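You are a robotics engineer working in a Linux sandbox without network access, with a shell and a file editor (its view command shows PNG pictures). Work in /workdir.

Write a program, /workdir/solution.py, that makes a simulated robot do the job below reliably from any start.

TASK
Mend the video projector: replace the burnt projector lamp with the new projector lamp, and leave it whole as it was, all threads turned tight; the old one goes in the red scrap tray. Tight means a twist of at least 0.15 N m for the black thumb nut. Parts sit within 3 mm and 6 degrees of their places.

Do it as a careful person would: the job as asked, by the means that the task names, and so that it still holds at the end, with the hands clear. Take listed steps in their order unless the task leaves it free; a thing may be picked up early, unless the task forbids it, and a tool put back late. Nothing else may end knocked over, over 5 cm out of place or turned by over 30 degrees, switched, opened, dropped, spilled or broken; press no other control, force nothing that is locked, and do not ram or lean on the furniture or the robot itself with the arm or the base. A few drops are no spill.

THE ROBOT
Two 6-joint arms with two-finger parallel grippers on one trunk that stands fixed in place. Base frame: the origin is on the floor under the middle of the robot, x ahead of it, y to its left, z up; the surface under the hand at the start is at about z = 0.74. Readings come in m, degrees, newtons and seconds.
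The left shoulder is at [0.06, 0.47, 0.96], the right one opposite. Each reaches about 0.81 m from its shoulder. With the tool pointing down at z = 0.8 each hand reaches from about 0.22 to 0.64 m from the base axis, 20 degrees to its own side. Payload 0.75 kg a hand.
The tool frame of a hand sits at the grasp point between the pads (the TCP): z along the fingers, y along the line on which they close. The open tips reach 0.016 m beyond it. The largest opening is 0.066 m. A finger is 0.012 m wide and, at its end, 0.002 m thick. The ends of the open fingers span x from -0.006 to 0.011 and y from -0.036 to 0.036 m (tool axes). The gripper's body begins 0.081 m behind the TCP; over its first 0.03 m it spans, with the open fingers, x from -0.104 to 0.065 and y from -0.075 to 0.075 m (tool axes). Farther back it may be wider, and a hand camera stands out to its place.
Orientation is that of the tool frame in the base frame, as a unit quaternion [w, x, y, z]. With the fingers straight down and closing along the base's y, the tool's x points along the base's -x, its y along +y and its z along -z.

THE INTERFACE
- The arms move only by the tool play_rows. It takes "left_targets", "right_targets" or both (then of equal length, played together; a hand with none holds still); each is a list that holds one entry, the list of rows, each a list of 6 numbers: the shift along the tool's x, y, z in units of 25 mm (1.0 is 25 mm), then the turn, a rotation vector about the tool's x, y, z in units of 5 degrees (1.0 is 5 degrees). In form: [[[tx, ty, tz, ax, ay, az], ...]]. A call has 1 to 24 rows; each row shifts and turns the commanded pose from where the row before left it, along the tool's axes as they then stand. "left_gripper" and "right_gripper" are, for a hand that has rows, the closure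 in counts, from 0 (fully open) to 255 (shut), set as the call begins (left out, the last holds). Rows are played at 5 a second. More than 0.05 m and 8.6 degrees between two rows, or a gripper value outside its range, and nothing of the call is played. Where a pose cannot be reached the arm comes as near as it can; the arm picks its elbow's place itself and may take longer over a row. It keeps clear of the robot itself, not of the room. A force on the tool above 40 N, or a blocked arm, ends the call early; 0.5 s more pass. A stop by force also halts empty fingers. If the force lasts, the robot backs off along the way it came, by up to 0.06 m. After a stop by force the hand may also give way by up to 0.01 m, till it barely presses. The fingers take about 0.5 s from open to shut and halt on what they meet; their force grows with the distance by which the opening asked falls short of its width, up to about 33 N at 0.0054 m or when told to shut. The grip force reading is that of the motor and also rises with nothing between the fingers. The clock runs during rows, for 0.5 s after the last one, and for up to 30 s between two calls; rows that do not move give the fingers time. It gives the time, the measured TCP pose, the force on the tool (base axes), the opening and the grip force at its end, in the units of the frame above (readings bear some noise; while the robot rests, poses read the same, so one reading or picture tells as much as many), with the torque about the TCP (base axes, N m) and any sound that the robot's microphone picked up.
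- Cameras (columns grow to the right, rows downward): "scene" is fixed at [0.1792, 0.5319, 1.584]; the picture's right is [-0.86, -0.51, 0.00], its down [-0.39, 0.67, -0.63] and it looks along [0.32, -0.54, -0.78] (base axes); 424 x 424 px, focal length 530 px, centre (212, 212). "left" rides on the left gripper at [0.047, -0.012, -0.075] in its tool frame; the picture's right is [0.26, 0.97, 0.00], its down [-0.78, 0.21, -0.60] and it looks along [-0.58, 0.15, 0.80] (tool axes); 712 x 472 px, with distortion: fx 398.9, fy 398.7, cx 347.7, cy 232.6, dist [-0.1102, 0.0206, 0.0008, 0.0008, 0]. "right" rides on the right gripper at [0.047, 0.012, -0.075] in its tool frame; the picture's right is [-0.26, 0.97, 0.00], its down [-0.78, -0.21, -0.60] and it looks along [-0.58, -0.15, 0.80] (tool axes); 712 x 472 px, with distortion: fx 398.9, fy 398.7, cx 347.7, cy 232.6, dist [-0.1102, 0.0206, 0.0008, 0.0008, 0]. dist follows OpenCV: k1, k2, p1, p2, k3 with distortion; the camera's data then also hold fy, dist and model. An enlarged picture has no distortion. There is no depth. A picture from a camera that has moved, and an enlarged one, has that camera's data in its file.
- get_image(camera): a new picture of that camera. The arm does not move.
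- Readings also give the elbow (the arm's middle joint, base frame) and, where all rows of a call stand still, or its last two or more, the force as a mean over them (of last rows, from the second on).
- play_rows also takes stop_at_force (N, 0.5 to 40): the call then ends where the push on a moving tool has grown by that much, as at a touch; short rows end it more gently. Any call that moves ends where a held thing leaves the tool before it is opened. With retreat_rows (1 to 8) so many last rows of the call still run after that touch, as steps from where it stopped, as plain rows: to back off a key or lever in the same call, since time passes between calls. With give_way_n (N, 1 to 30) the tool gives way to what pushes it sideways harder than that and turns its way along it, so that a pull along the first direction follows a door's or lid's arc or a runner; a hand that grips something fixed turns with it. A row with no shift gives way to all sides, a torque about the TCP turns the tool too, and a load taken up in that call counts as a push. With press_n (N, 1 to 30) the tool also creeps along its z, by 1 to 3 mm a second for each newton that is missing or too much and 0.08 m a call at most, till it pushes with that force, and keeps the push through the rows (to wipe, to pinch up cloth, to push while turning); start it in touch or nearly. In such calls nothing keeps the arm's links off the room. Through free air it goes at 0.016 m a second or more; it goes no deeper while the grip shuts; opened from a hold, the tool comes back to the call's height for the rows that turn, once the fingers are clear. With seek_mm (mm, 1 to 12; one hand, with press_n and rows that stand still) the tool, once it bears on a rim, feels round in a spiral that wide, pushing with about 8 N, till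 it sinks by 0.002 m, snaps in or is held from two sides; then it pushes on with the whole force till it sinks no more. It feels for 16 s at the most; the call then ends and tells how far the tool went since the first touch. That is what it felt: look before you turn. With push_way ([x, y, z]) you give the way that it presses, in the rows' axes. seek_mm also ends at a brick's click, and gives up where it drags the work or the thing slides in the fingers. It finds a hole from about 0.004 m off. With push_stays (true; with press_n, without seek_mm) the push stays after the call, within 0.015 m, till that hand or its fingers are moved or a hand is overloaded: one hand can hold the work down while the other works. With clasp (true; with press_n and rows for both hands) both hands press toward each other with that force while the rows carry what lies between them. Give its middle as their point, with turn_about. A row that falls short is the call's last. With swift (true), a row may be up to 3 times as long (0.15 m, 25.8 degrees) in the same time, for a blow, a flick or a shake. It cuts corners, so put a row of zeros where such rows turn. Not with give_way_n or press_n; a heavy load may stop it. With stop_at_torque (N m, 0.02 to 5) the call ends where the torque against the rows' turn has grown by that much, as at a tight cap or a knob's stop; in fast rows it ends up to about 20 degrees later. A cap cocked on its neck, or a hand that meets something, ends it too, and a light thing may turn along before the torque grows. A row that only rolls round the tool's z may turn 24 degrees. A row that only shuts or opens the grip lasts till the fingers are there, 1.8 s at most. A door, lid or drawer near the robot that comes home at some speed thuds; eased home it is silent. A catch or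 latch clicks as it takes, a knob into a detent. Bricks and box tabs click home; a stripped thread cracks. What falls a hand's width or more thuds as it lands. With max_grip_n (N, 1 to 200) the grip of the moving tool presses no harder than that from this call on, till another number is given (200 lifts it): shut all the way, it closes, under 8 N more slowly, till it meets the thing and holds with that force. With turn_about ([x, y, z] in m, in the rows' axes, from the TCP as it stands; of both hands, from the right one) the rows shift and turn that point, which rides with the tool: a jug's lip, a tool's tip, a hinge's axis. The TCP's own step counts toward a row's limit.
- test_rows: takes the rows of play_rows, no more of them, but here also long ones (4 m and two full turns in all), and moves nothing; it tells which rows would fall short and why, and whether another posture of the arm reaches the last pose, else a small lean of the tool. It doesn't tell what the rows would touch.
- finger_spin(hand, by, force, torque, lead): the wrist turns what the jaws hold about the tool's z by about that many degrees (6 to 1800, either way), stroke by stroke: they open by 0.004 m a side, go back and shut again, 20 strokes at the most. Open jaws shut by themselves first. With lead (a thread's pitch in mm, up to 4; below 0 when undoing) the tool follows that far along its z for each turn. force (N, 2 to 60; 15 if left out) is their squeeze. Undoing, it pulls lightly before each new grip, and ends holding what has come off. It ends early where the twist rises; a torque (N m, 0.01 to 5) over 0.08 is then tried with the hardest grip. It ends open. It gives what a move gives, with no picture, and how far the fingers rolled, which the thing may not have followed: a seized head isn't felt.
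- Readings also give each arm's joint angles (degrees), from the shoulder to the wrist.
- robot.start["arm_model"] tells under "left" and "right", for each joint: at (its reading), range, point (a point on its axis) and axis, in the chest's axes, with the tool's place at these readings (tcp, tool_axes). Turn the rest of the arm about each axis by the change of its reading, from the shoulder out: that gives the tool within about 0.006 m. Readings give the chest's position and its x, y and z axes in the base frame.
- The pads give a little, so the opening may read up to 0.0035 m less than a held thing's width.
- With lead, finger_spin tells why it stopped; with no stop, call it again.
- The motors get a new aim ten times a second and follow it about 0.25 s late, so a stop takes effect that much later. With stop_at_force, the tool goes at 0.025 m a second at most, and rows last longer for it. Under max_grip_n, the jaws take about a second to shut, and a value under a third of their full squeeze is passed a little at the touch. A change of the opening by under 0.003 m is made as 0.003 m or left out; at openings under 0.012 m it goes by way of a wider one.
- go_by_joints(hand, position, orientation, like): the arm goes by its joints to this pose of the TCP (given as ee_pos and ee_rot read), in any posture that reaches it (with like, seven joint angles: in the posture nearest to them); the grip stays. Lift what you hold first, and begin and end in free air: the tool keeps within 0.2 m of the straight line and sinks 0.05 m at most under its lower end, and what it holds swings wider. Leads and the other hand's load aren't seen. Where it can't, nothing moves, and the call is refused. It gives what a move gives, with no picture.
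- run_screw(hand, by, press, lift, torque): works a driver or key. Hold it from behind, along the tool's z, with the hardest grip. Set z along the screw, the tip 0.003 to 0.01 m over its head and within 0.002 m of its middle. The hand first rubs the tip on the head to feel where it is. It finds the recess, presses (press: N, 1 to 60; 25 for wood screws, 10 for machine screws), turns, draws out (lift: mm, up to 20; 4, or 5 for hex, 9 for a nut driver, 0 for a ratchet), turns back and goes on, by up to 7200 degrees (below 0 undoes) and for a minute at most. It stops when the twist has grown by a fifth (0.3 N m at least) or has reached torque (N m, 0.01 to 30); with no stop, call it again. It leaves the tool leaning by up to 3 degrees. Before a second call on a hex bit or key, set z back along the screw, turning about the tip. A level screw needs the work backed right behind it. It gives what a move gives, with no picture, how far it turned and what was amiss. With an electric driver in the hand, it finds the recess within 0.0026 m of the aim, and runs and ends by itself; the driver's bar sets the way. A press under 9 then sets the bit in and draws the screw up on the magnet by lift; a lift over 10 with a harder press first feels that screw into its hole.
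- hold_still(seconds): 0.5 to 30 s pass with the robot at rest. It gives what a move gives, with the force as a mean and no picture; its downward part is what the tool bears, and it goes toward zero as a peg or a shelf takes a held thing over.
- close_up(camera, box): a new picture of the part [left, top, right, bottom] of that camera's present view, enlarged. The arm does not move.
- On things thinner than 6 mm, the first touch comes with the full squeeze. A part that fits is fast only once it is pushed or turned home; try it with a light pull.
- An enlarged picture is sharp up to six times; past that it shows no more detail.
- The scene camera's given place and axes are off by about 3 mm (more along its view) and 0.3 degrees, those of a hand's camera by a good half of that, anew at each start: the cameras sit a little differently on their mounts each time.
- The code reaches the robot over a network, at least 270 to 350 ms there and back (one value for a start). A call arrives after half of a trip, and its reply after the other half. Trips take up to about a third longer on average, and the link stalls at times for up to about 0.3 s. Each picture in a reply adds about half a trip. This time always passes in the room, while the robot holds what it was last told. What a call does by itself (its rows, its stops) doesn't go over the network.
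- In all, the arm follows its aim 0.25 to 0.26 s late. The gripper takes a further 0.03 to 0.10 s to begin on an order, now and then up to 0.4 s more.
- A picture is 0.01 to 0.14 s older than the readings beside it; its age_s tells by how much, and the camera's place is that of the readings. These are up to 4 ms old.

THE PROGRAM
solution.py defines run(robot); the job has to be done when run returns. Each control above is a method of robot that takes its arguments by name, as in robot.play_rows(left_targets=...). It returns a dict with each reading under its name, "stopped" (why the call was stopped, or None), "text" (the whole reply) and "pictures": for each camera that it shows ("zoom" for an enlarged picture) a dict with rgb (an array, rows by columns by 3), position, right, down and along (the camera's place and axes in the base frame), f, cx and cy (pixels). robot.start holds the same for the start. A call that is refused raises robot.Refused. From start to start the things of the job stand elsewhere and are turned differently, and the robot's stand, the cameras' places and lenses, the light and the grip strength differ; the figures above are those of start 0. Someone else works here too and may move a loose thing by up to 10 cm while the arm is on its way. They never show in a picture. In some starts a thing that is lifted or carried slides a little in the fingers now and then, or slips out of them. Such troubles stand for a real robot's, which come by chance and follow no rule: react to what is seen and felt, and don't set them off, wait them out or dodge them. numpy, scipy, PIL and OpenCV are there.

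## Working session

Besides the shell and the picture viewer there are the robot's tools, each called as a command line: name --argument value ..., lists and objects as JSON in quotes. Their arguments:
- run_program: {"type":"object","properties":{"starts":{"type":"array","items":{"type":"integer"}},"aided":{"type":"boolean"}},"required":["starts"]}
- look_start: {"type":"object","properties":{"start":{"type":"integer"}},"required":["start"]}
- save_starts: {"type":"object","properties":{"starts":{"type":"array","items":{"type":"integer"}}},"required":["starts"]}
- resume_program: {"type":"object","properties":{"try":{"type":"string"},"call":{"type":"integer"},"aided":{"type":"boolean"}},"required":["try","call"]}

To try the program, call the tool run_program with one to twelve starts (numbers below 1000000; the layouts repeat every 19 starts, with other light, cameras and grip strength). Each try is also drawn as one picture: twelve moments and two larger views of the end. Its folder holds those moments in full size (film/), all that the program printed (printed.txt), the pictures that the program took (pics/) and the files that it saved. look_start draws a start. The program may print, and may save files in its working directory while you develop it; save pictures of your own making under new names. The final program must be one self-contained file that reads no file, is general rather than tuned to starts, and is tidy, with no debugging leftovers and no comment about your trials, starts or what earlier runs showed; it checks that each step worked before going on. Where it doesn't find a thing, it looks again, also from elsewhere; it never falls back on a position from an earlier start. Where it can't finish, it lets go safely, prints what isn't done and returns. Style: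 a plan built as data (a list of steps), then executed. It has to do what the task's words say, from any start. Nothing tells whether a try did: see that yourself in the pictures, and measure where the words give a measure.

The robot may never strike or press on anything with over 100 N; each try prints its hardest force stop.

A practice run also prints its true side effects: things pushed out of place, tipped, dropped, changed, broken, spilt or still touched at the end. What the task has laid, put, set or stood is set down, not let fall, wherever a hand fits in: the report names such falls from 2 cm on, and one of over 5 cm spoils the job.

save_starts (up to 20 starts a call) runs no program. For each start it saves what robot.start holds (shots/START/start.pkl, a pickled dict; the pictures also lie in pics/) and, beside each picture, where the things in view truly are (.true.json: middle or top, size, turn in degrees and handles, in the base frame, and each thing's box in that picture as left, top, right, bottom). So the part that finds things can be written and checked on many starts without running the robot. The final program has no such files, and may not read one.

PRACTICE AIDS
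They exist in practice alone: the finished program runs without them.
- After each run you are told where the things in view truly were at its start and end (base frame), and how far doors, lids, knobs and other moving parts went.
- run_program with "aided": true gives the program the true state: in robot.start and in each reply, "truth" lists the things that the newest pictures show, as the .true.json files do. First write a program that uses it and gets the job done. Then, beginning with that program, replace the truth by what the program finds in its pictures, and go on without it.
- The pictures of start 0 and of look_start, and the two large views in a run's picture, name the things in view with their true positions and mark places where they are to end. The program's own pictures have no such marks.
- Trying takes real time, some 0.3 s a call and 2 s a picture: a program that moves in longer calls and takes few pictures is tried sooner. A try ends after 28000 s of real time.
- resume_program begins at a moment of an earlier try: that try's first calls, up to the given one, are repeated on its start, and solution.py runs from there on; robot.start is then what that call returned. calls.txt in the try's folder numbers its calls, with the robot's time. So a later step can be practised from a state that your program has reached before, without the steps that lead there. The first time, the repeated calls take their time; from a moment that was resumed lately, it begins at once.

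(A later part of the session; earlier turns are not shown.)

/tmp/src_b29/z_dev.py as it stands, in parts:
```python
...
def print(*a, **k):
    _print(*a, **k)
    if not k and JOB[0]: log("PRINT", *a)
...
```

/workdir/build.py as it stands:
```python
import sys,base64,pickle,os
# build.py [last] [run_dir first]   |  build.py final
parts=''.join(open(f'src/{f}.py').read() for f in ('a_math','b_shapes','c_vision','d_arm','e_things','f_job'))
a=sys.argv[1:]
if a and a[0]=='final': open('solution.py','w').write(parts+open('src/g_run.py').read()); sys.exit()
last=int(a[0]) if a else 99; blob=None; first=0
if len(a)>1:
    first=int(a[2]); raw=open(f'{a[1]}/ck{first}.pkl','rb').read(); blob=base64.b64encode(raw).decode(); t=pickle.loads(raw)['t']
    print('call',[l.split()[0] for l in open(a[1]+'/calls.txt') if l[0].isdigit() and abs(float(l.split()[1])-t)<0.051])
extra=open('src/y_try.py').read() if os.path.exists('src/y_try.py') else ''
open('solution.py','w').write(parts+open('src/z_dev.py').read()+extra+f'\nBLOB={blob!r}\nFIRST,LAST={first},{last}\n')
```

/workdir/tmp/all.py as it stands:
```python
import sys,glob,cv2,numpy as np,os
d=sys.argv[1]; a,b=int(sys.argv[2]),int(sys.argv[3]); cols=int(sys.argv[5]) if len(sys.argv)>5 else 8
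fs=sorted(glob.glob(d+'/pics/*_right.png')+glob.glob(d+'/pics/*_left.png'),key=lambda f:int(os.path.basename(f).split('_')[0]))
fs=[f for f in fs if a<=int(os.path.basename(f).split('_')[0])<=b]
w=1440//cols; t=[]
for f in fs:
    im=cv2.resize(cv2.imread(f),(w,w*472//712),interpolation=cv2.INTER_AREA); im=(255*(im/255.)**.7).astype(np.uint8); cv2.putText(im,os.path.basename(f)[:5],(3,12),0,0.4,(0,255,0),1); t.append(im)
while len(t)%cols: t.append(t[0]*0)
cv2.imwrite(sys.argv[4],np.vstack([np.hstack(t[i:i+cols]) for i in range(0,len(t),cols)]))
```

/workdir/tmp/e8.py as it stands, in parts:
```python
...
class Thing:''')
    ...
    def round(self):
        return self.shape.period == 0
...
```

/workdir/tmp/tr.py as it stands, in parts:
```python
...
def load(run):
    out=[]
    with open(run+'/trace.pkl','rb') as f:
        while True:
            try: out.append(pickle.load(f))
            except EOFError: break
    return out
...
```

```bash
cd /workdir && python3 - <<'EOF'
import json,glob,cv2,numpy as np,os
for d,(a,b) in (('330',(115,155)),('338',(245,285))):
    for f in sorted(glob.glob(f'runs/030_start{d}/pics/*.json'),key=lambda f:int(os.path.basename(f).split('_')[0])):
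        n=int(os.path.basename(f).split('_')[0])
        if a<=n<=b: j=json.load(open(f)); print(d,n,np.round(j['position'],3))
t=[]
for d in ('331','334','337'):
    fs=sorted(glob.glob(f'runs/030_start{d}/pics/*_right.png'),key=lambda f:int(os.path.basename(f).split('_')[0]))
    r=[]
    for f in (fs[-7],fs[-1]):
        im=cv2.imread(f); im=(255*(im/255.)**.6).astype(np.uint8)[20:320,150:550].copy(); cv2.putText(im,d+' '+os.path.basename(f),(3,14),0,0.5,(0,255,0),1); r.append(im)
    t.append(np.vstack(r))
cv2.imwrite('tmp/rn.png',np.hstack(t))
EOF
sed -n 112,124p runs/030_start330/calls.txt; sed -n 240,254p runs/030_start338/calls.txt
```

```text
330 121 [ 0.406 -0.207  0.999]
330 123 [ 0.405 -0.207  0.97 ]
330 130 [ 0.404 -0.208  0.97 ]
330 139 [ 0.227 -0.319  0.922]
330 141 [ 0.226 -0.319  0.896]
330 143 [ 0.227 -0.32   0.869]
330 151 [ 0.226 -0.32   0.862]
330 153 [ 0.226 -0.32   0.872]
338 249 [0.397 0.057 0.998]
338 251 [0.397 0.059 0.972]
338 260 [0.396 0.059 0.962]
338 269 [0.229 0.164 0.938]
338 273 [0.218 0.128 0.899]
338 275 [0.218 0.128 0.871]
338 283 [0.218 0.131 0.863]
338 285 [0.217 0.131 0.873]
112 218.6 s play_rows
113 218.9 s get_image
114 221.1 s play_rows
115 221.4 s get_image
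116 223.1 s play_rows
117 224.9 s play_rows
118 226.4 s play_rows
119 227.8 s play_rows
120 230.0 s play_rows
121 231.5 s play_rows
122 231.8 s get_image
123 233.3 s play_rows
124 233.6 s get_image
240 455.3 s play_rows
241 456.8 s play_rows
242 457.1 s get_image
243 458.6 s play_rows
244 458.9 s get_image
245 461.5 s play_rows
246 463.1 s play_rows
247 464.6 s play_rows
248 466.0 s play_rows
249 467.5 s play_rows
250 469.4 s play_rows
251 471.4 s play_rows
252 472.9 s play_rows
253 473.2 s get_image
254 476.3 s play_rows
```

View /workdir/tmp/rn.png

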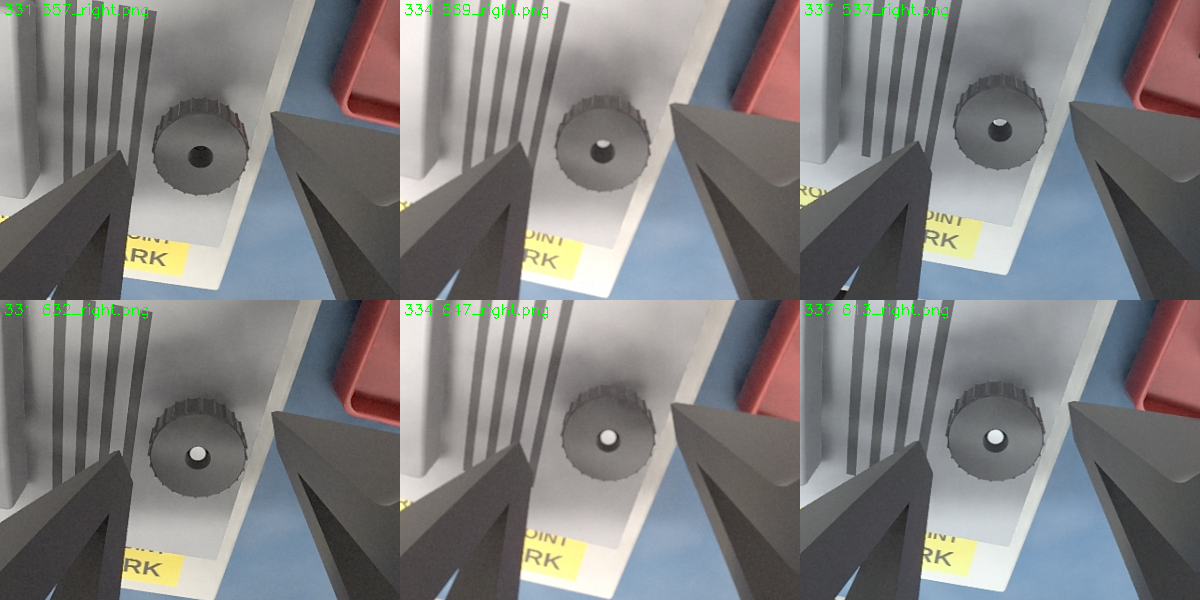

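run_program --starts '[340,341,342,343,344,345,346,347,348]'

```text
start 340: the program ran to its end; ended at 1281 s after 739 calls; force stops 0; side effects: none; picture: runs/031_start340/film.png
truly, at the start (base frame, m): new projector lamp middle [0.451, 0.246, 0.786], turned -41.0 degrees; grey lamp cover middle [0.447, -0.035, 0.848], turned -90.0 degrees; black thumb nut middle [0.447, 0.021, 0.858], turned -90.0 degrees; black thumb nut middle [0.447, -0.091, 0.858], turned -90.0 degrees; red scrap tray top [0.497, -0.225, 0.756], turned 90.0 degrees; blue screen spray middle [0.272, -0.34, 0.795], turned -90.0 degrees; red scrap tray middle [0.497, -0.225, 0.766], turned -90.0 degrees; video projector middle [0.439, 0.02, 0.807], turned -90.0 degrees; yellow swab tube middle [0.268, -0.398, 0.78], turned -90.0 degrees; purple screen cloth middle [0.413, -0.4, 0.759], its own corners [[0.345, -0.31, 0.759], [0.418, -0.392, 0.741], [0.466, -0.446, 0.741], [0.441, -0.297, 0.74]], 24% lying open; orange dust blower middle [0.582, -0.355, 0.792], turned -90.0 degrees; blue job board middle [0.507, 0.01, 0.746], turned -90.0 degrees; green polish jar middle [0.272, 0.362, 0.769], turned -90.0 degrees; red screen brush middle [0.268, 0.422, 0.785], turned -90.0 degrees; projector leaflet middle [0.682, 0.01, 0.885], turned -90.0 degrees
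truly, at the end (base frame, m): grey lamp cover middle [0.447, -0.035, 0.848], turned -90.0 degrees; black thumb nut middle [0.446, 0.021, 0.858], turned -104.0 degrees; black thumb nut middle [0.445, -0.091, 0.858], turned -58.0 degrees; burnt projector lamp middle [0.502, -0.227, 0.79], turned -92.0 degrees; red screen brush middle [0.268, 0.422, 0.785], turned -90.0 degrees; blue screen spray middle [0.272, -0.34, 0.795], turned -90.0 degrees; green polish jar middle [0.272, 0.362, 0.769], turned -90.0 degrees; purple screen cloth middle [0.413, -0.4, 0.759], its own corners [[0.345, -0.31, 0.759], [0.418, -0.392, 0.741], [0.466, -0.446, 0.741], [0.441, -0.297, 0.74]], 24% lying open; screen care caddy middle [0.452, 0.435, 0.755], turned -90.0 degrees; orange dust blower middle [0.582, -0.355, 0.792], turned -90.0 degrees; red scrap tray middle [0.497, -0.225, 0.766], turned -90.0 degrees
The right nut is tight, with a twist of 0.42 N m.
The left nut is tight, with a twist of 0.42 N m.
The lamp is replaced and the projector is whole again.

start 341: the program ran to its end; ended at 1335 s after 774 calls; force stops 0; side effects: none; picture: runs/031_start341/film.png
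truly, at the start (base frame, m): new projector lamp middle [0.508, 0.206, 0.786], turned 23.0 degrees; grey lamp cover middle [0.497, -0.085, 0.848], turned -90.0 degrees; black thumb nut middle [0.497, -0.029, 0.858], turned -90.0 degrees; black thumb nut middle [0.497, -0.141, 0.858], turned -90.0 degrees; red scrap tray top [0.547, -0.275, 0.756], turned 90.0 degrees; video projector middle [0.489, -0.03, 0.807], turned -90.0 degrees; blue screen spray middle [0.322, -0.39, 0.795], turned -90.0 degrees; green polish jar middle [0.322, 0.312, 0.769], turned -90.0 degrees; yellow swab tube middle [0.318, -0.448, 0.78], turned -90.0 degrees; red screen brush middle [0.318, 0.372, 0.785], turned -90.0 degrees; red scrap tray middle [0.547, -0.275, 0.766], turned -90.0 degrees
truly, at the end (base frame, m): new projector lamp middle [0.496, -0.085, 0.812], turned -90.0 degrees; orange retaining bar middle [0.496, -0.086, 0.839], turned -90.0 degrees; grey lamp cover middle [0.496, -0.085, 0.848], turned -90.0 degrees; black thumb nut middle [0.496, -0.03, 0.858], turned -117.0 degrees; black thumb nut middle [0.495, -0.142, 0.858], turned -41.0 degrees; burnt projector lamp middle [0.54, -0.276, 0.79], turned -89.0 degrees; red scrap tray top [0.547, -0.275, 0.756], turned 90.0 degrees; blue screen spray middle [0.322, -0.39, 0.795], turned -90.0 degrees; red screen brush middle [0.318, 0.372, 0.785], turned -90.0 degrees; yellow swab tube middle [0.318, -0.448, 0.78], turned -90.0 degrees; green polish jar middle [0.322, 0.312, 0.769], turned -90.0 degrees; purple screen cloth middle [0.463, -0.45, 0.759], its own corners [[0.395, -0.359, 0.759], [0.468, -0.441, 0.741], [0.516, -0.495, 0.741], [0.492, -0.347, 0.74]], 24% lying open; screen care caddy middle [0.502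, 0.385, 0.755], turned -90.0 degrees; red scrap tray middle [0.547, -0.275, 0.766], turned -90.0 degrees; orange dust blower middle [0.632, -0.405, 0.792], turned -90.0 degrees
Trouble: the bar isn't where it was.
The right nut is tight, with a twist of 0.41 N m.
The left nut is tight, with a twist of 0.40 N m.
The lamp is replaced and the projector is whole again.

start 342: the program ran to its end; ended at 1314 s after 756 calls; force stops 0; side effects: none; picture: runs/031_start342/film.png
truly, at the start (base frame, m): new projector lamp middle [0.446, 0.273, 0.786], turned 65.0 degrees; grey lamp cover middle [0.447, -0.035, 0.848], turned -90.0 degrees; black thumb nut middle [0.447, 0.021, 0.858], turned -90.0 degrees; black thumb nut middle [0.447, -0.091, 0.858], turned -90.0 degrees; red scrap tray top [0.497, -0.225, 0.756], turned 90.0 degrees; video projector middle [0.439, 0.02, 0.807], turned -90.0 degrees; blue screen spray middle [0.272, -0.34, 0.795], turned -90.0 degrees; red scrap tray middle [0.497, -0.225, 0.766], turned -90.0 degrees; yellow swab tube middle [0.268, -0.398, 0.78], turned -90.0 degrees; purple screen cloth middle [0.413, -0.4, 0.759], its own corners [[0.345, -0.309, 0.759], [0.418, -0.391, 0.741], [0.466, -0.445, 0.741], [0.441, -0.297, 0.74]], 24% lying open; green polish jar middle [0.272, 0.362, 0.769], turned -90.0 degrees; blue job board middle [0.507, 0.01, 0.746], turned -90.0 degrees; orange dust blower middle [0.582, -0.355, 0.792], turned -90.0 degrees; red screen brush middle [0.268, 0.422, 0.785], turned -90.0 degrees; projector leaflet middle [0.682, 0.01, 0.885], turned -90.0 degrees; screen care caddy middle [0.452, 0.435, 0.755], turned -90.0 degrees
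truly, at the end (base frame, m): grey lamp cover middle [0.446, -0.035, 0.848], turned -91.0 degrees; black thumb nut middle [0.446, 0.021, 0.858], turned -99.0 degrees; black thumb nut middle [0.446, -0.091, 0.858], turned -60.0 degrees; burnt projector lamp middle [0.499, -0.227, 0.79], turned -91.0 degrees; red screen brush middle [0.268, 0.422, 0.785], turned -90.0 degrees; yellow swab tube middle [0.268, -0.398, 0.78], turned -90.0 degrees; blue screen spray middle [0.272, -0.34, 0.795], turned -90.0 degrees; green polish jar middle [0.272, 0.362, 0.769], turned -90.0 degrees; purple screen cloth middle [0.413, -0.4, 0.759], its own corners [[0.345, -0.309, 0.759], [0.418, -0.391, 0.741], [0.466, -0.445, 0.741], [0.441, -0.297, 0.74]], 24% lying open; screen care caddy middle [0.452, 0.435, 0.755], turned -90.0 degrees; orange dust blower middle [0.582, -0.355, 0.792], turned -90.0 degrees; red scrap tray middle [0.497, -0.225, 0.766], turned -90.0 degrees; caddy leaflet middle [0.696, 0.54, 0.873], turned -90.0 degrees
The right nut is tight, with a twist of 0.31 N m.
The left nut is tight, with a twist of 0.31 N m.
The lamp is replaced and the projector is whole again.

start 343: the program ran to its end; ended at 1255 s after 726 calls; force stops 0; side effects: none; picture: runs/031_start343/film.png
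truly, at the start (base frame, m): new projector lamp middle [0.466, 0.241, 0.786], turned -51.0 degrees; grey lamp cover middle [0.447, -0.035, 0.848], turned -90.0 degrees; black thumb nut middle [0.447, 0.021, 0.858], turned -90.0 degrees; black thumb nut middle [0.447, -0.091, 0.858], turned -90.0 degrees; red scrap tray top [0.497, -0.225, 0.756], turned 90.0 degrees; video projector middle [0.439, 0.02, 0.807], turned -90.0 degrees; green polish jar middle [0.272, 0.362, 0.769], turned -90.0 degrees; blue job board middle [0.507, 0.01, 0.746], turned -90.0 degrees; blue screen spray middle [0.272, -0.34, 0.795], turned -90.0 degrees; red scrap tray middle [0.497, -0.225, 0.766], turned -90.0 degrees; red screen brush middle [0.268, 0.422, 0.785], turned -90.0 degrees; yellow swab tube middle [0.268, -0.398, 0.78], turned -90.0 degrees; projector leaflet middle [0.682, 0.01, 0.885], turned -90.0 degrees; purple screen cloth middle [0.413, -0.4, 0.759], its own corners [[0.345, -0.309, 0.759], [0.418, -0.391, 0.741], [0.466, -0.445, 0.741], [0.441, -0.297, 0.74]], 24% lying open; screen care caddy middle [0.452, 0.435, 0.755], turned -90.0 degrees; orange dust blower middle [0.582, -0.355, 0.792], turned -90.0 degrees
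truly, at the end (base frame, m): grey lamp cover middle [0.446, -0.034, 0.848], turned -90.0 degrees; black thumb nut middle [0.446, 0.021, 0.858], turned -98.0 degrees; red screen brush middle [0.268, 0.422, 0.785], turned -90.0 degrees; green polish jar middle [0.272, 0.362, 0.769], turned -90.0 degrees; purple screen cloth middle [0.413, -0.4, 0.759], its own corners [[0.345, -0.309, 0.759], [0.418, -0.391, 0.741], [0.466, -0.445, 0.741], [0.441, -0.297, 0.74]], 24% lying open; screen care caddy middle [0.452, 0.435, 0.755], turned -90.0 degrees; orange dust blower middle [0.582, -0.355, 0.792], turned -90.0 degrees; red scrap tray middle [0.497, -0.225, 0.766], turned -90.0 degrees; caddy leaflet middle [0.696, 0.54, 0.873], turned -90.0 degrees
The right nut is tight, with a twist of 0.24 N m.
The left nut is tight, with a twist of 0.28 N m.
The lamp is replaced and the projector is whole again.

start 344: the program ran to its end; ended at 1278 s after 732 calls; force stops 0; side effects: none; picture: runs/031_start344/film.png
truly, at the start (base frame, m): new projector lamp middle [0.438, 0.222, 0.786], turned 111.0 degrees; grey lamp cover middle [0.447, -0.035, 0.848], turned -90.0 degrees; black thumb nut middle [0.447, 0.021, 0.858], turned -90.0 degrees; black thumb nut middle [0.447, -0.091, 0.858], turned -90.0 degrees; red scrap tray top [0.497, -0.225, 0.756], turned 90.0 degrees; video projector middle [0.439, 0.02, 0.807], turned -90.0 degrees; blue job board middle [0.507, 0.01, 0.746], turned -90.0 degrees; blue screen spray middle [0.272, -0.34, 0.795], turned -90.0 degrees; green polish jar middle [0.272, 0.362, 0.769], turned -90.0 degrees; red scrap tray middle [0.497, -0.225, 0.766], turned -90.0 degrees; yellow swab tube middle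 [0.268, -0.398, 0.78], turned -90.0 degrees; projector leaflet middle [0.682, 0.01, 0.885], turned -90.0 degrees; red screen brush middle [0.268, 0.422, 0.785], turned -90.0 degrees; purple screen cloth middle [0.413, -0.4, 0.759], its own corners [[0.345, -0.31, 0.759], [0.418, -0.392, 0.741], [0.466, -0.446, 0.741], [0.441, -0.297, 0.74]], 24% lying open; orange dust blower middle [0.582, -0.355, 0.792], turned -90.0 degrees; screen care caddy middle [0.452, 0.435, 0.755], turned -90.0 degrees
truly, at the end (base frame, m): grey lamp cover middle [0.444, -0.036, 0.848], turned -90.0 degrees; black thumb nut middle [0.445, 0.02, 0.858], turned -107.0 degrees; black thumb nut middle [0.443, -0.092, 0.858], turned -58.0 degrees; burnt projector lamp middle [0.496, -0.225, 0.79], turned -90.0 degrees; red screen brush middle [0.268, 0.422, 0.785], turned -90.0 degrees; blue screen spray middle [0.272, -0.34, 0.795], turned -90.0 degrees; green polish jar middle [0.272, 0.362, 0.769], turned -90.0 degrees; purple screen cloth middle [0.413, -0.4, 0.759], its own corners [[0.345, -0.31, 0.759], [0.418, -0.392, 0.741], [0.466, -0.446, 0.741], [0.441, -0.297, 0.74]], 24% lying open; screen care caddy middle [0.452, 0.435, 0.755], turned -90.0 degrees; orange dust blower middle [0.582, -0.355, 0.792], turned -90.0 degrees; red scrap tray middle [0.497, -0.225, 0.766], turned -90.0 degrees; caddy leaflet middle [0.697, 0.54, 0.873], turned -90.0 degrees
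The right nut is tight, with a twist of 0.37 N m.
The left nut is tight, with a twist of 0.28 N m.
The lamp is replaced and the projector is whole again.

start 345: the program ran to its end; ended at 935 s after 547 calls; force stops 0; side effects: none; picture: runs/031_start345/film.png
truly, at the start (base frame, m): new projector lamp middle [0.457, 0.156, 0.786], turned -14.0 degrees; grey lamp cover middle [0.447, -0.135, 0.848], turned -90.0 degrees; black thumb nut middle [0.447, -0.079, 0.858], turned -90.0 degrees; black thumb nut middle [0.447, -0.191, 0.858], turned -90.0 degrees; red scrap tray top [0.497, -0.325, 0.756], turned 90.0 degrees; video projector middle [0.439, -0.08, 0.807], turned -90.0 degrees; green polish jar middle [0.272, 0.262, 0.769], turned -90.0 degrees; red screen brush middle [0.268, 0.322, 0.785], turned -90.0 degrees; blue job board middle [0.507, -0.09, 0.746], turned -90.0 degrees; blue screen spray middle [0.272, -0.44, 0.795], turned -90.0 degrees; red scrap tray middle [0.497, -0.325, 0.766], turned -90.0 degrees; screen care caddy middle [0.452, 0.335, 0.755], turned -90.0 degrees; yellow swab tube middle [0.268, -0.498, 0.78], turned -90.0 degrees; projector leaflet middle [0.682, -0.09, 0.885], turned -90.0 degrees; purple screen cloth middle [0.413, -0.5, 0.759], its own corners [[0.345, -0.41, 0.759], [0.418, -0.492, 0.741], [0.466, -0.546, 0.741], [0.441, -0.397, 0.74]], 24% lying open; orange dust blower middle [0.582, -0.455, 0.792], turned -90.0 degrees
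truly, at the end (base frame, m): new projector lamp middle [0.447, -0.135, 0.812], turned -90.0 degrees; orange retaining bar middle [0.446, -0.136, 0.839], turned -90.0 degrees; grey lamp cover middle [0.446, -0.135, 0.848], turned -90.0 degrees; black thumb nut middle [0.265, -0.242, 0.759], turned -20.0 degrees; black thumb nut middle [0.254, -0.378, 0.759], turned -1.0 degrees; burnt projector lamp middle [0.497, -0.324, 0.79], turned -89.0 degrees; red scrap tray top [0.497, -0.325, 0.756], turned 90.0 degrees; blue screen spray middle [0.272, -0.44, 0.795], turned -90.0 degrees; yellow swab tube middle [0.268, -0.498, 0.78], turned -90.0 degrees; red screen brush middle [0.268, 0.322, 0.785], turned -90.0 degrees; purple screen cloth middle [0.413, -0.5, 0.759], its own corners [[0.345, -0.41, 0.759], [0.418, -0.492, 0.741], [0.466, -0.545, 0.741], [0.441, -0.397, 0.74]], 24% lying open; green polish jar middle [0.272, 0.262, 0.769], turned -90.0 degrees; screen care caddy middle [0.452, 0.335, 0.755], turned -90.0 degrees; red scrap tray middle [0.497, -0.325, 0.766], turned -90.0 degrees; orange dust blower middle [0.582, -0.455, 0.792], turned -90.0 degrees; caddy leaflet middle [0.697, 0.44, 0.873], turned -90.0 degrees
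Trouble: the right arm was stopped in row 6 (right hand): the held thing left the tool; the commanded pose is now the measured one.
Trouble: the right nut is not to be seen.
Trouble: the right nut is not to be seen.
Trouble: the right nut is not to be seen.
Trouble: the right nut is not to be seen.
Trouble: the right nut is not to be seen.
Trouble: the right nut is not to be seen.
Not done: fit right nut; tighten right nut; fit left nut; tighten left nut; withdraw

start 346: the program ran to its end; ended at 1212 s after 714 calls; force stops 0; side effects: none; picture: runs/031_start346/film.png
truly, at the start (base frame, m): new projector lamp middle [0.475, 0.26, 0.786], turned 168.0 degrees; grey lamp cover middle [0.447, -0.035, 0.848], turned -90.0 degrees; black thumb nut middle [0.447, 0.021, 0.858], turned -90.0 degrees; black thumb nut middle [0.447, -0.091, 0.858], turned -90.0 degrees; red scrap tray top [0.497, -0.225, 0.756], turned 90.0 degrees; video projector middle [0.439, 0.02, 0.807], turned -90.0 degrees; blue job board middle [0.507, 0.01, 0.746], turned -90.0 degrees; green polish jar middle [0.272, 0.362, 0.769], turned -90.0 degrees; blue screen spray middle [0.272, -0.34, 0.795], turned -90.0 degrees; projector leaflet middle [0.682, 0.01, 0.885], turned -90.0 degrees; red screen brush middle [0.268, 0.422, 0.785], turned -90.0 degrees; red scrap tray middle [0.497, -0.225, 0.766], turned -90.0 degrees; yellow swab tube middle [0.268, -0.398, 0.78], turned -90.0 degrees; purple screen cloth middle [0.413, -0.4, 0.759], its own corners [[0.345, -0.31, 0.759], [0.418, -0.392, 0.741], [0.466, -0.446, 0.741], [0.441, -0.297, 0.74]], 24% lying open; screen care caddy middle [0.452, 0.435, 0.755], turned -90.0 degrees
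truly, at the end (base frame, m): grey lamp cover middle [0.446, -0.035, 0.848], turned -89.0 degrees; black thumb nut middle [0.446, 0.021, 0.858], turned -106.0 degrees; black thumb nut middle [0.446, -0.091, 0.858], turned -56.0 degrees; burnt projector lamp middle [0.496, -0.225, 0.79], turned -90.0 degrees; red screen brush middle [0.268, 0.422, 0.785], turned -90.0 degrees; yellow swab tube middle [0.268, -0.398, 0.78], turned -90.0 degrees; blue screen spray middle [0.272, -0.34, 0.795], turned -90.0 degrees; green polish jar middle [0.272, 0.362, 0.769], turned -90.0 degrees; purple screen cloth middle [0.413, -0.4, 0.759], its own corners [[0.345, -0.31, 0.759], [0.418, -0.392, 0.741], [0.466, -0.446, 0.741], [0.441, -0.297, 0.74]], 24% lying open; screen care caddy middle [0.452, 0.435, 0.755], turned -90.0 degrees; orange dust blower middle [0.582, -0.355, 0.792], turned -90.0 degrees; red scrap tray middle [0.497, -0.225, 0.766], turned -90.0 degrees; caddy leaflet middle [0.697, 0.54, 0.873], turned -90.0 degrees
The right nut is tight, with a twist of 0.39 N m.
The left nut is tight, with a twist of 0.32 N m.
The lamp is replaced and the projector is whole again.

start 347: the program ran to its end; ended at 1364 s after 770 calls; force stops 0; side effects: none; picture: runs/031_start347/film.png
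truly, at the start (base frame, m): new projector lamp middle [0.438, 0.373, 0.786], turned -9.0 degrees; grey lamp cover middle [0.447, 0.065, 0.848], turned -90.0 degrees; black thumb nut middle [0.447, 0.121, 0.858], turned -90.0 degrees; black thumb nut middle [0.447, 0.009, 0.858], turned -90.0 degrees; red scrap tray top [0.497, -0.125, 0.756], turned 90.0 degrees; video projector middle [0.439, 0.12, 0.807], turned -90.0 degrees; blue screen spray middle [0.272, -0.24, 0.795], turned -90.0 degrees; blue job board middle [0.507, 0.11, 0.746], turned -90.0 degrees; green polish jar middle [0.272, 0.462, 0.769], turned -90.0 degrees; yellow swab tube middle [0.268, -0.298, 0.78], turned -90.0 degrees; red scrap tray middle [0.497, -0.125, 0.766], turned -90.0 degrees; projector leaflet middle [0.682, 0.11, 0.885], turned -90.0 degrees; red screen brush middle [0.268, 0.522, 0.785], turned -90.0 degrees; purple screen cloth middle [0.413, -0.3, 0.759], its own corners [[0.345, -0.21, 0.759], [0.418, -0.292, 0.741], [0.466, -0.346, 0.741], [0.441, -0.197, 0.74]], 24% lying open; screen care caddy middle [0.452, 0.535, 0.755], turned -90.0 degrees
truly, at the end (base frame, m): grey lamp cover middle [0.444, 0.066, 0.848], turned -91.0 degrees; black thumb nut middle [0.444, 0.121, 0.858], turned -50.0 degrees; black thumb nut middle [0.442, 0.009, 0.858], turned -148.0 degrees; burnt projector lamp middle [0.498, -0.126, 0.79], turned -90.0 degrees; green polish jar middle [0.272, 0.462, 0.769], turned -90.0 degrees; red screen brush middle [0.268, 0.522, 0.785], turned -90.0 degrees; yellow swab tube middle [0.268, -0.298, 0.78], turned -90.0 degrees; purple screen cloth middle [0.413, -0.3, 0.759], its own corners [[0.345, -0.21, 0.759], [0.418, -0.292, 0.741],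 [0.466, -0.346, 0.741], [0.441, -0.197, 0.74]], 24% lying open; blue screen spray middle [0.272, -0.24, 0.795], turned -90.0 degrees; screen care caddy middle [0.452, 0.535, 0.755], turned -90.0 degrees; video projector middle [0.436, 0.12, 0.807], turned -91.0 degrees; orange dust blower middle [0.582, -0.255, 0.792], turned -90.0 degrees; red scrap tray middle [0.497, -0.125, 0.766], turned -90.0 degrees; blue job board middle [0.507, 0.11, 0.746], turned -90.0 degrees
The right nut is tight, with a twist of 0.39 N m.
The left nut is tight, with a twist of 0.29 N m.
The lamp is replaced and the projector is whole again.

start 348: the program ran to its end; ended at 1293 s after 729 calls; force stops 0; side effects: none; picture: runs/031_start348/film.png
truly, at the start (base frame, m): new projector lamp middle [0.593, 0.176, 0.786], turned -108.0 degrees; grey lamp cover middle [0.497, -0.135, 0.848], turned -90.0 degrees; black thumb nut middle [0.497, -0.079, 0.858], turned -90.0 degrees; black thumb nut middle [0.497, -0.191, 0.858], turned -90.0 degrees; red scrap tray top [0.547, -0.325, 0.756], turned 90.0 degrees; video projector middle [0.489, -0.08, 0.807], turned -90.0 degrees; green polish jar middle [0.322, 0.262, 0.769], turned -90.0 degrees; blue screen spray middle [0.322, -0.44, 0.795], turned -90.0 degrees; red screen brush middle [0.318, 0.322, 0.785], turned -90.0 degrees; blue job board middle [0.557, -0.09, 0.746], turned -90.0 degrees; yellow swab tube middle [0.318, -0.498, 0.78], turned -90.0 degrees
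truly, at the end (base frame, m): new projector lamp middle [0.495, -0.136, 0.812], turned -91.0 degrees; orange retaining bar middle [0.496, -0.135, 0.839], turned -91.0 degrees; grey lamp cover middle [0.496, -0.135, 0.848], turned -91.0 degrees; black thumb nut middle [0.496, -0.08, 0.858], turned -143.0 degrees; black thumb nut middle [0.495, -0.192, 0.858], turned -48.0 degrees; burnt projector lamp middle [0.548, -0.326, 0.79], turned -90.0 degrees; blue screen spray middle [0.322, -0.44, 0.795], turned -90.0 degrees; yellow swab tube middle [0.318, -0.498, 0.78], turned -90.0 degrees; red screen brush middle [0.318, 0.322, 0.785], turned -90.0 degrees; green polish jar middle [0.322, 0.262, 0.769], turned -90.0 degrees; purple screen cloth middle [0.463, -0.5, 0.759], its own corners [[0.395, -0.409, 0.759], [0.468, -0.491, 0.741], [0.516, -0.545, 0.741], [0.492, -0.397, 0.74]], 24% lying open; grey replacement remote middle [0.387, 0.555, 0.749], turned 2.0 degrees; screen care caddy middle [0.502, 0.335, 0.755], turned -90.0 degrees; red scrap tray middle [0.547, -0.325, 0.766], turned -90.0 degrees; red tape gun middle [0.46, 0.661, 0.769], turned 0.0 degrees; orange dust blower middle [0.632, -0.455, 0.792], turned -90.0 degrees
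The right nut is tight, with a twist of 0.25 N m.
The left nut is tight, with a twist of 0.32 N m.
The lamp is replaced and the projector is whole again.
```

```bash
cd /workdir && python3 tmp/all.py runs/031_start345 115 480 tmp/a345.png 9; python3 tmp/all.py runs/031_start345 481 999 tmp/b345.png 6; ls runs/031_start345/pics/*.png | sed 's/.*\///' | sort -n | tail -42 | tr '\n' ' '
```

```text
486_right.png 489_right.png 491_right.png 512_right.png 516_right.png 519_right.png 521_right.png 523_right.png 525_right.png 527_right.png 529_right.png 532_right.png 535_right.png 538_right.png 541_right.png 543_right.png 545_right.png 547_right.png 549_right.png 552_right.png 554_right.png 556_right.png 558_right.png 560_right.png 562_right.png 565_right.png 567_right.png 569_right.png 572_right.png 574_right.png 576_right.png 579_right.png 581_right.png 583_right.png 585_right.png 587_right.png 589_right.png 592_right.png 594_right.png 596_right.png 598_right.png 600_right.png 
```

View /workdir/tmp/a345.png

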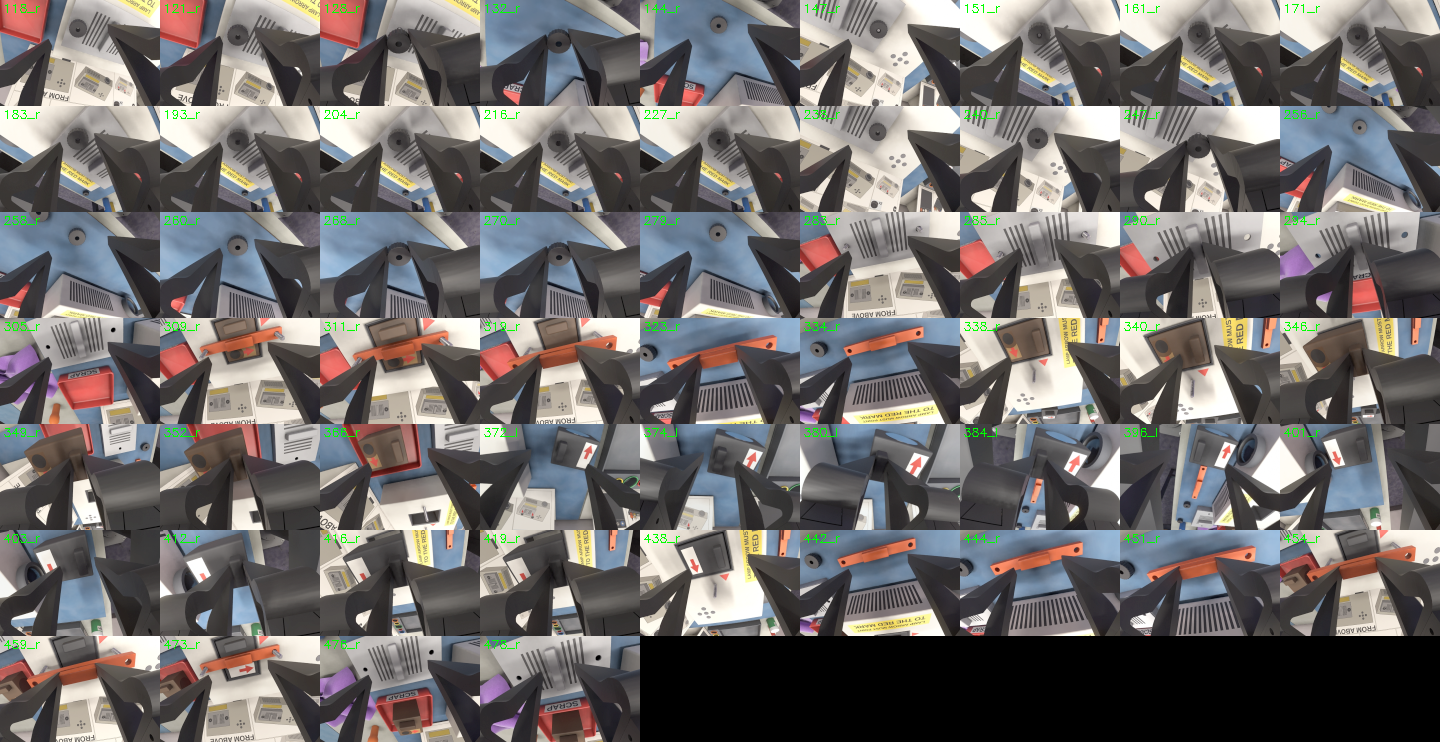

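View /workdir/tmp/b345.png

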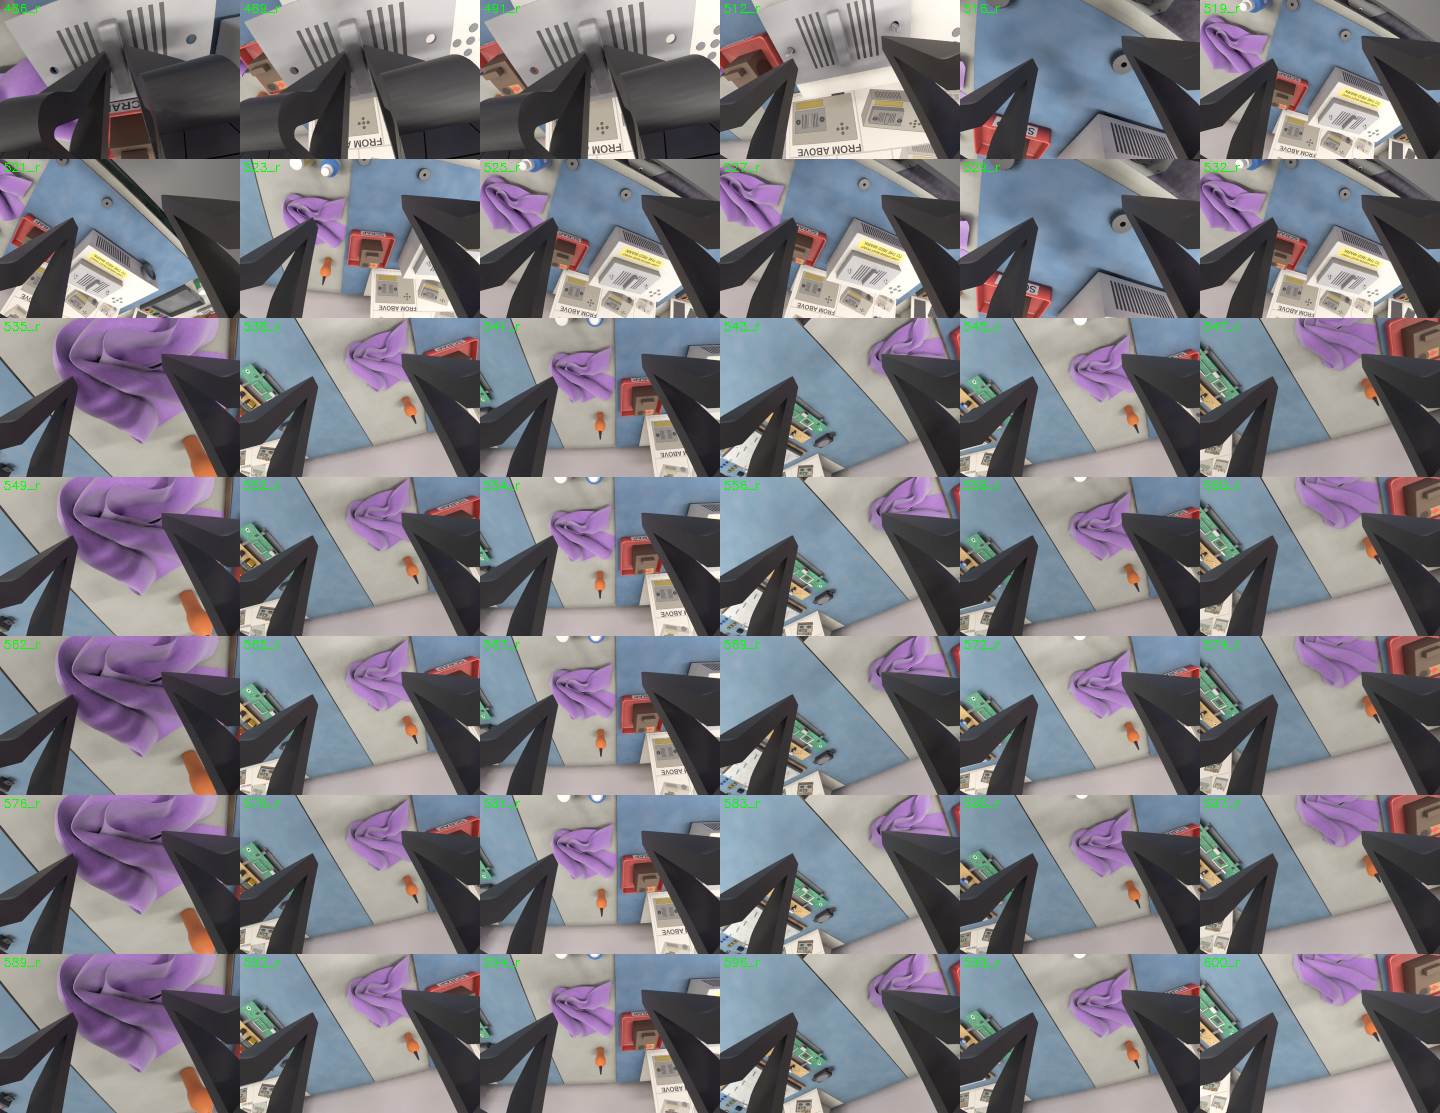

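```bash
cd /workdir && cp solution.py tmp/final_v030.py && cp -r src /tmp/src_v030 && python3 build.py 12 && tail -3 solution.py
```

```text
BLOB=None
FIRST,LAST=0,12
```

run_program --starts '[345]'

```text
start 345: the program ran to its end; ended at 816 s after 472 calls; force stops 0; side effects: none; picture: runs/032_start345/film.png
truly, at the start (base frame, m): new projector lamp middle [0.457, 0.156, 0.786], turned -14.0 degrees; grey lamp cover middle [0.447, -0.135, 0.848], turned -90.0 degrees; black thumb nut middle [0.447, -0.079, 0.858], turned -90.0 degrees; black thumb nut middle [0.447, -0.191, 0.858], turned -90.0 degrees; red scrap tray top [0.497, -0.325, 0.756], turned 90.0 degrees; video projector middle [0.439, -0.08, 0.807], turned -90.0 degrees; green polish jar middle [0.272, 0.262, 0.769], turned -90.0 degrees; red screen brush middle [0.268, 0.322, 0.785], turned -90.0 degrees; blue job board middle [0.507, -0.09, 0.746], turned -90.0 degrees; blue screen spray middle [0.272, -0.44, 0.795], turned -90.0 degrees; red scrap tray middle [0.497, -0.325, 0.766], turned -90.0 degrees; screen care caddy middle [0.452, 0.335, 0.755], turned -90.0 degrees; yellow swab tube middle [0.268, -0.498, 0.78], turned -90.0 degrees; projector leaflet middle [0.682, -0.09, 0.885], turned -90.0 degrees; purple screen cloth middle [0.413, -0.5, 0.759], its own corners [[0.345, -0.41, 0.759], [0.418, -0.492, 0.741], [0.466, -0.546, 0.741], [0.441, -0.397, 0.74]], 24% lying open; orange dust blower middle [0.582, -0.455, 0.792], turned -90.0 degrees
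truly, at the end (base frame, m): new projector lamp middle [0.447, -0.134, 0.812], turned -90.0 degrees; orange retaining bar middle [0.447, -0.136, 0.839], turned -90.0 degrees; grey lamp cover middle [0.447, -0.134, 0.848], turned -90.0 degrees; black thumb nut middle [0.265, -0.243, 0.759], turned -14.0 degrees; black thumb nut middle [0.447, -0.191, 0.864], turned -7.0 degrees; burnt projector lamp middle [0.498, -0.322, 0.79], turned -89.0 degrees; red scrap tray top [0.497, -0.325, 0.756], turned 90.0 degrees; video projector middle [0.439, -0.08, 0.807], turned -90.0 degrees; blue job board middle [0.507, -0.09, 0.746], turned -90.0 degrees; red scrap tray middle [0.497, -0.325, 0.766], turned -90.0 degrees; projector leaflet middle [0.682, -0.09, 0.885], turned -90.0 degrees; red screen brush middle [0.268, 0.322, 0.785], turned -90.0 degrees; green polish jar middle [0.272, 0.262, 0.769], turned -90.0 degrees; screen care caddy middle [0.452, 0.335, 0.755], turned -90.0 degrees; orange dust blower middle [0.582, -0.455, 0.792], turned -90.0 degrees; blue screen spray middle [0.272, -0.44, 0.795], turned -90.0 degrees
```

```bash
cd /workdir && sed -n '/===== 11/,$p' runs/032_start345/log.txt | cut -c1-200 | head -30; grep -n "spot\|PRINT" runs/032_start345/log.txt
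```

```text
 765.6 ===== 11 fit ['right nut']
 765.6   grip right nut ('right', 0, 0)
 765.6   grip right nut ('right', 0, 0)
 771.1 v073 sight r right nut 1.00/78 1.00/78 OK err [ 1.6  0.7 -0.3][-1.9  0.0 -1.8] moved [0.1 1.2] -0.0
 773.5 v074 sight r right nut 0.99/77 1.00/78 OK err [ 1.6  0.7 -0.3][-1.9  0.0 -1.8] moved [ 0.1 -0.2] 0.0
 775.4   settle True 1 [ 0.6 -0.1  0.5][-0.1 -0.1 -0.3]
 779.8   sink 3 [-0.5 -0.2 -1.0][-0.1  0.1 -0.1] F [-1.1, 0.5, 1.1]
 783.4 v075 load right nut 0.96/47 change [ 0.5  0.1 -0.2][-0.0 -0.0 -0.0]
 790.2 v076 sight r cover 0.93/127 0.93/127 OK err [ 1.1  0.2 -0.2][-1.9  0.2 -1.4] moved [-0.0 -0.0] 0.0
 790.2   play True [ 0.1 -0.2 -0.1][-0.1 -0.0 -0.2] cover [ 0.5  0.6 -0.1]
 790.2 v076 load right nut 0.88/43 change [0.0 0.0 0.0][0.0 0.0 0.0]
 792.5   settle True 1 [-0.2 -2.5  0.1][-0.4 -0.0 -0.3]
 792.5 v077 load right nut 0.88/43 change [0.0 0.0 0.0][0.0 0.0 0.0]
 792.5 v077 sight r cover 0.88/102 0.87/101 OK err [ 1.0  0.4 -0.8][-2.1  0.4 -1.7] moved [0.0 0.0] -0.0
 792.5   play True [-0.2 -0.0  0.0][-0.0  0.0  0.1] cover [ 0.4  0.6 -0.2]
 801.7   settle True 7 [ 0.4 -0.4 -2.2][-0.1 -0.2 -0.1]
 810.3   sink 6 [ 0.2 -0.3 -0.6][ 0.3  0.1 -0.3] F [-0.8, -1.8, 7.3]
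 815.4 v078 sight r cover 0.93/210 0.93/211 OK err [ 1.1  0.3 -0.4][-1.9  0.3 -1.7] moved [0.0 0.0] -0.0
 815.4   play False [0.0 0.0 0.0][0.0 0.0 0.0] cover [ 0.4  0.6 -0.2]
 815.4 v078 stands right nut 1.00/78 [ 0.0 -0.4 -0.6][ 0.0 -0.0  0.0]
 815.4 DONE
63: 202.6   spot right nut [-180.0 -165.0]
120: 396.8   spot left nut [-180.0 -105.0]
133: 434.9   spot cover [ -90.0 -180.0]
144: 475.6   spot bar [-165.0  -15.0]
171: 566.9   spot new lamp [-165.0  105.0]
```

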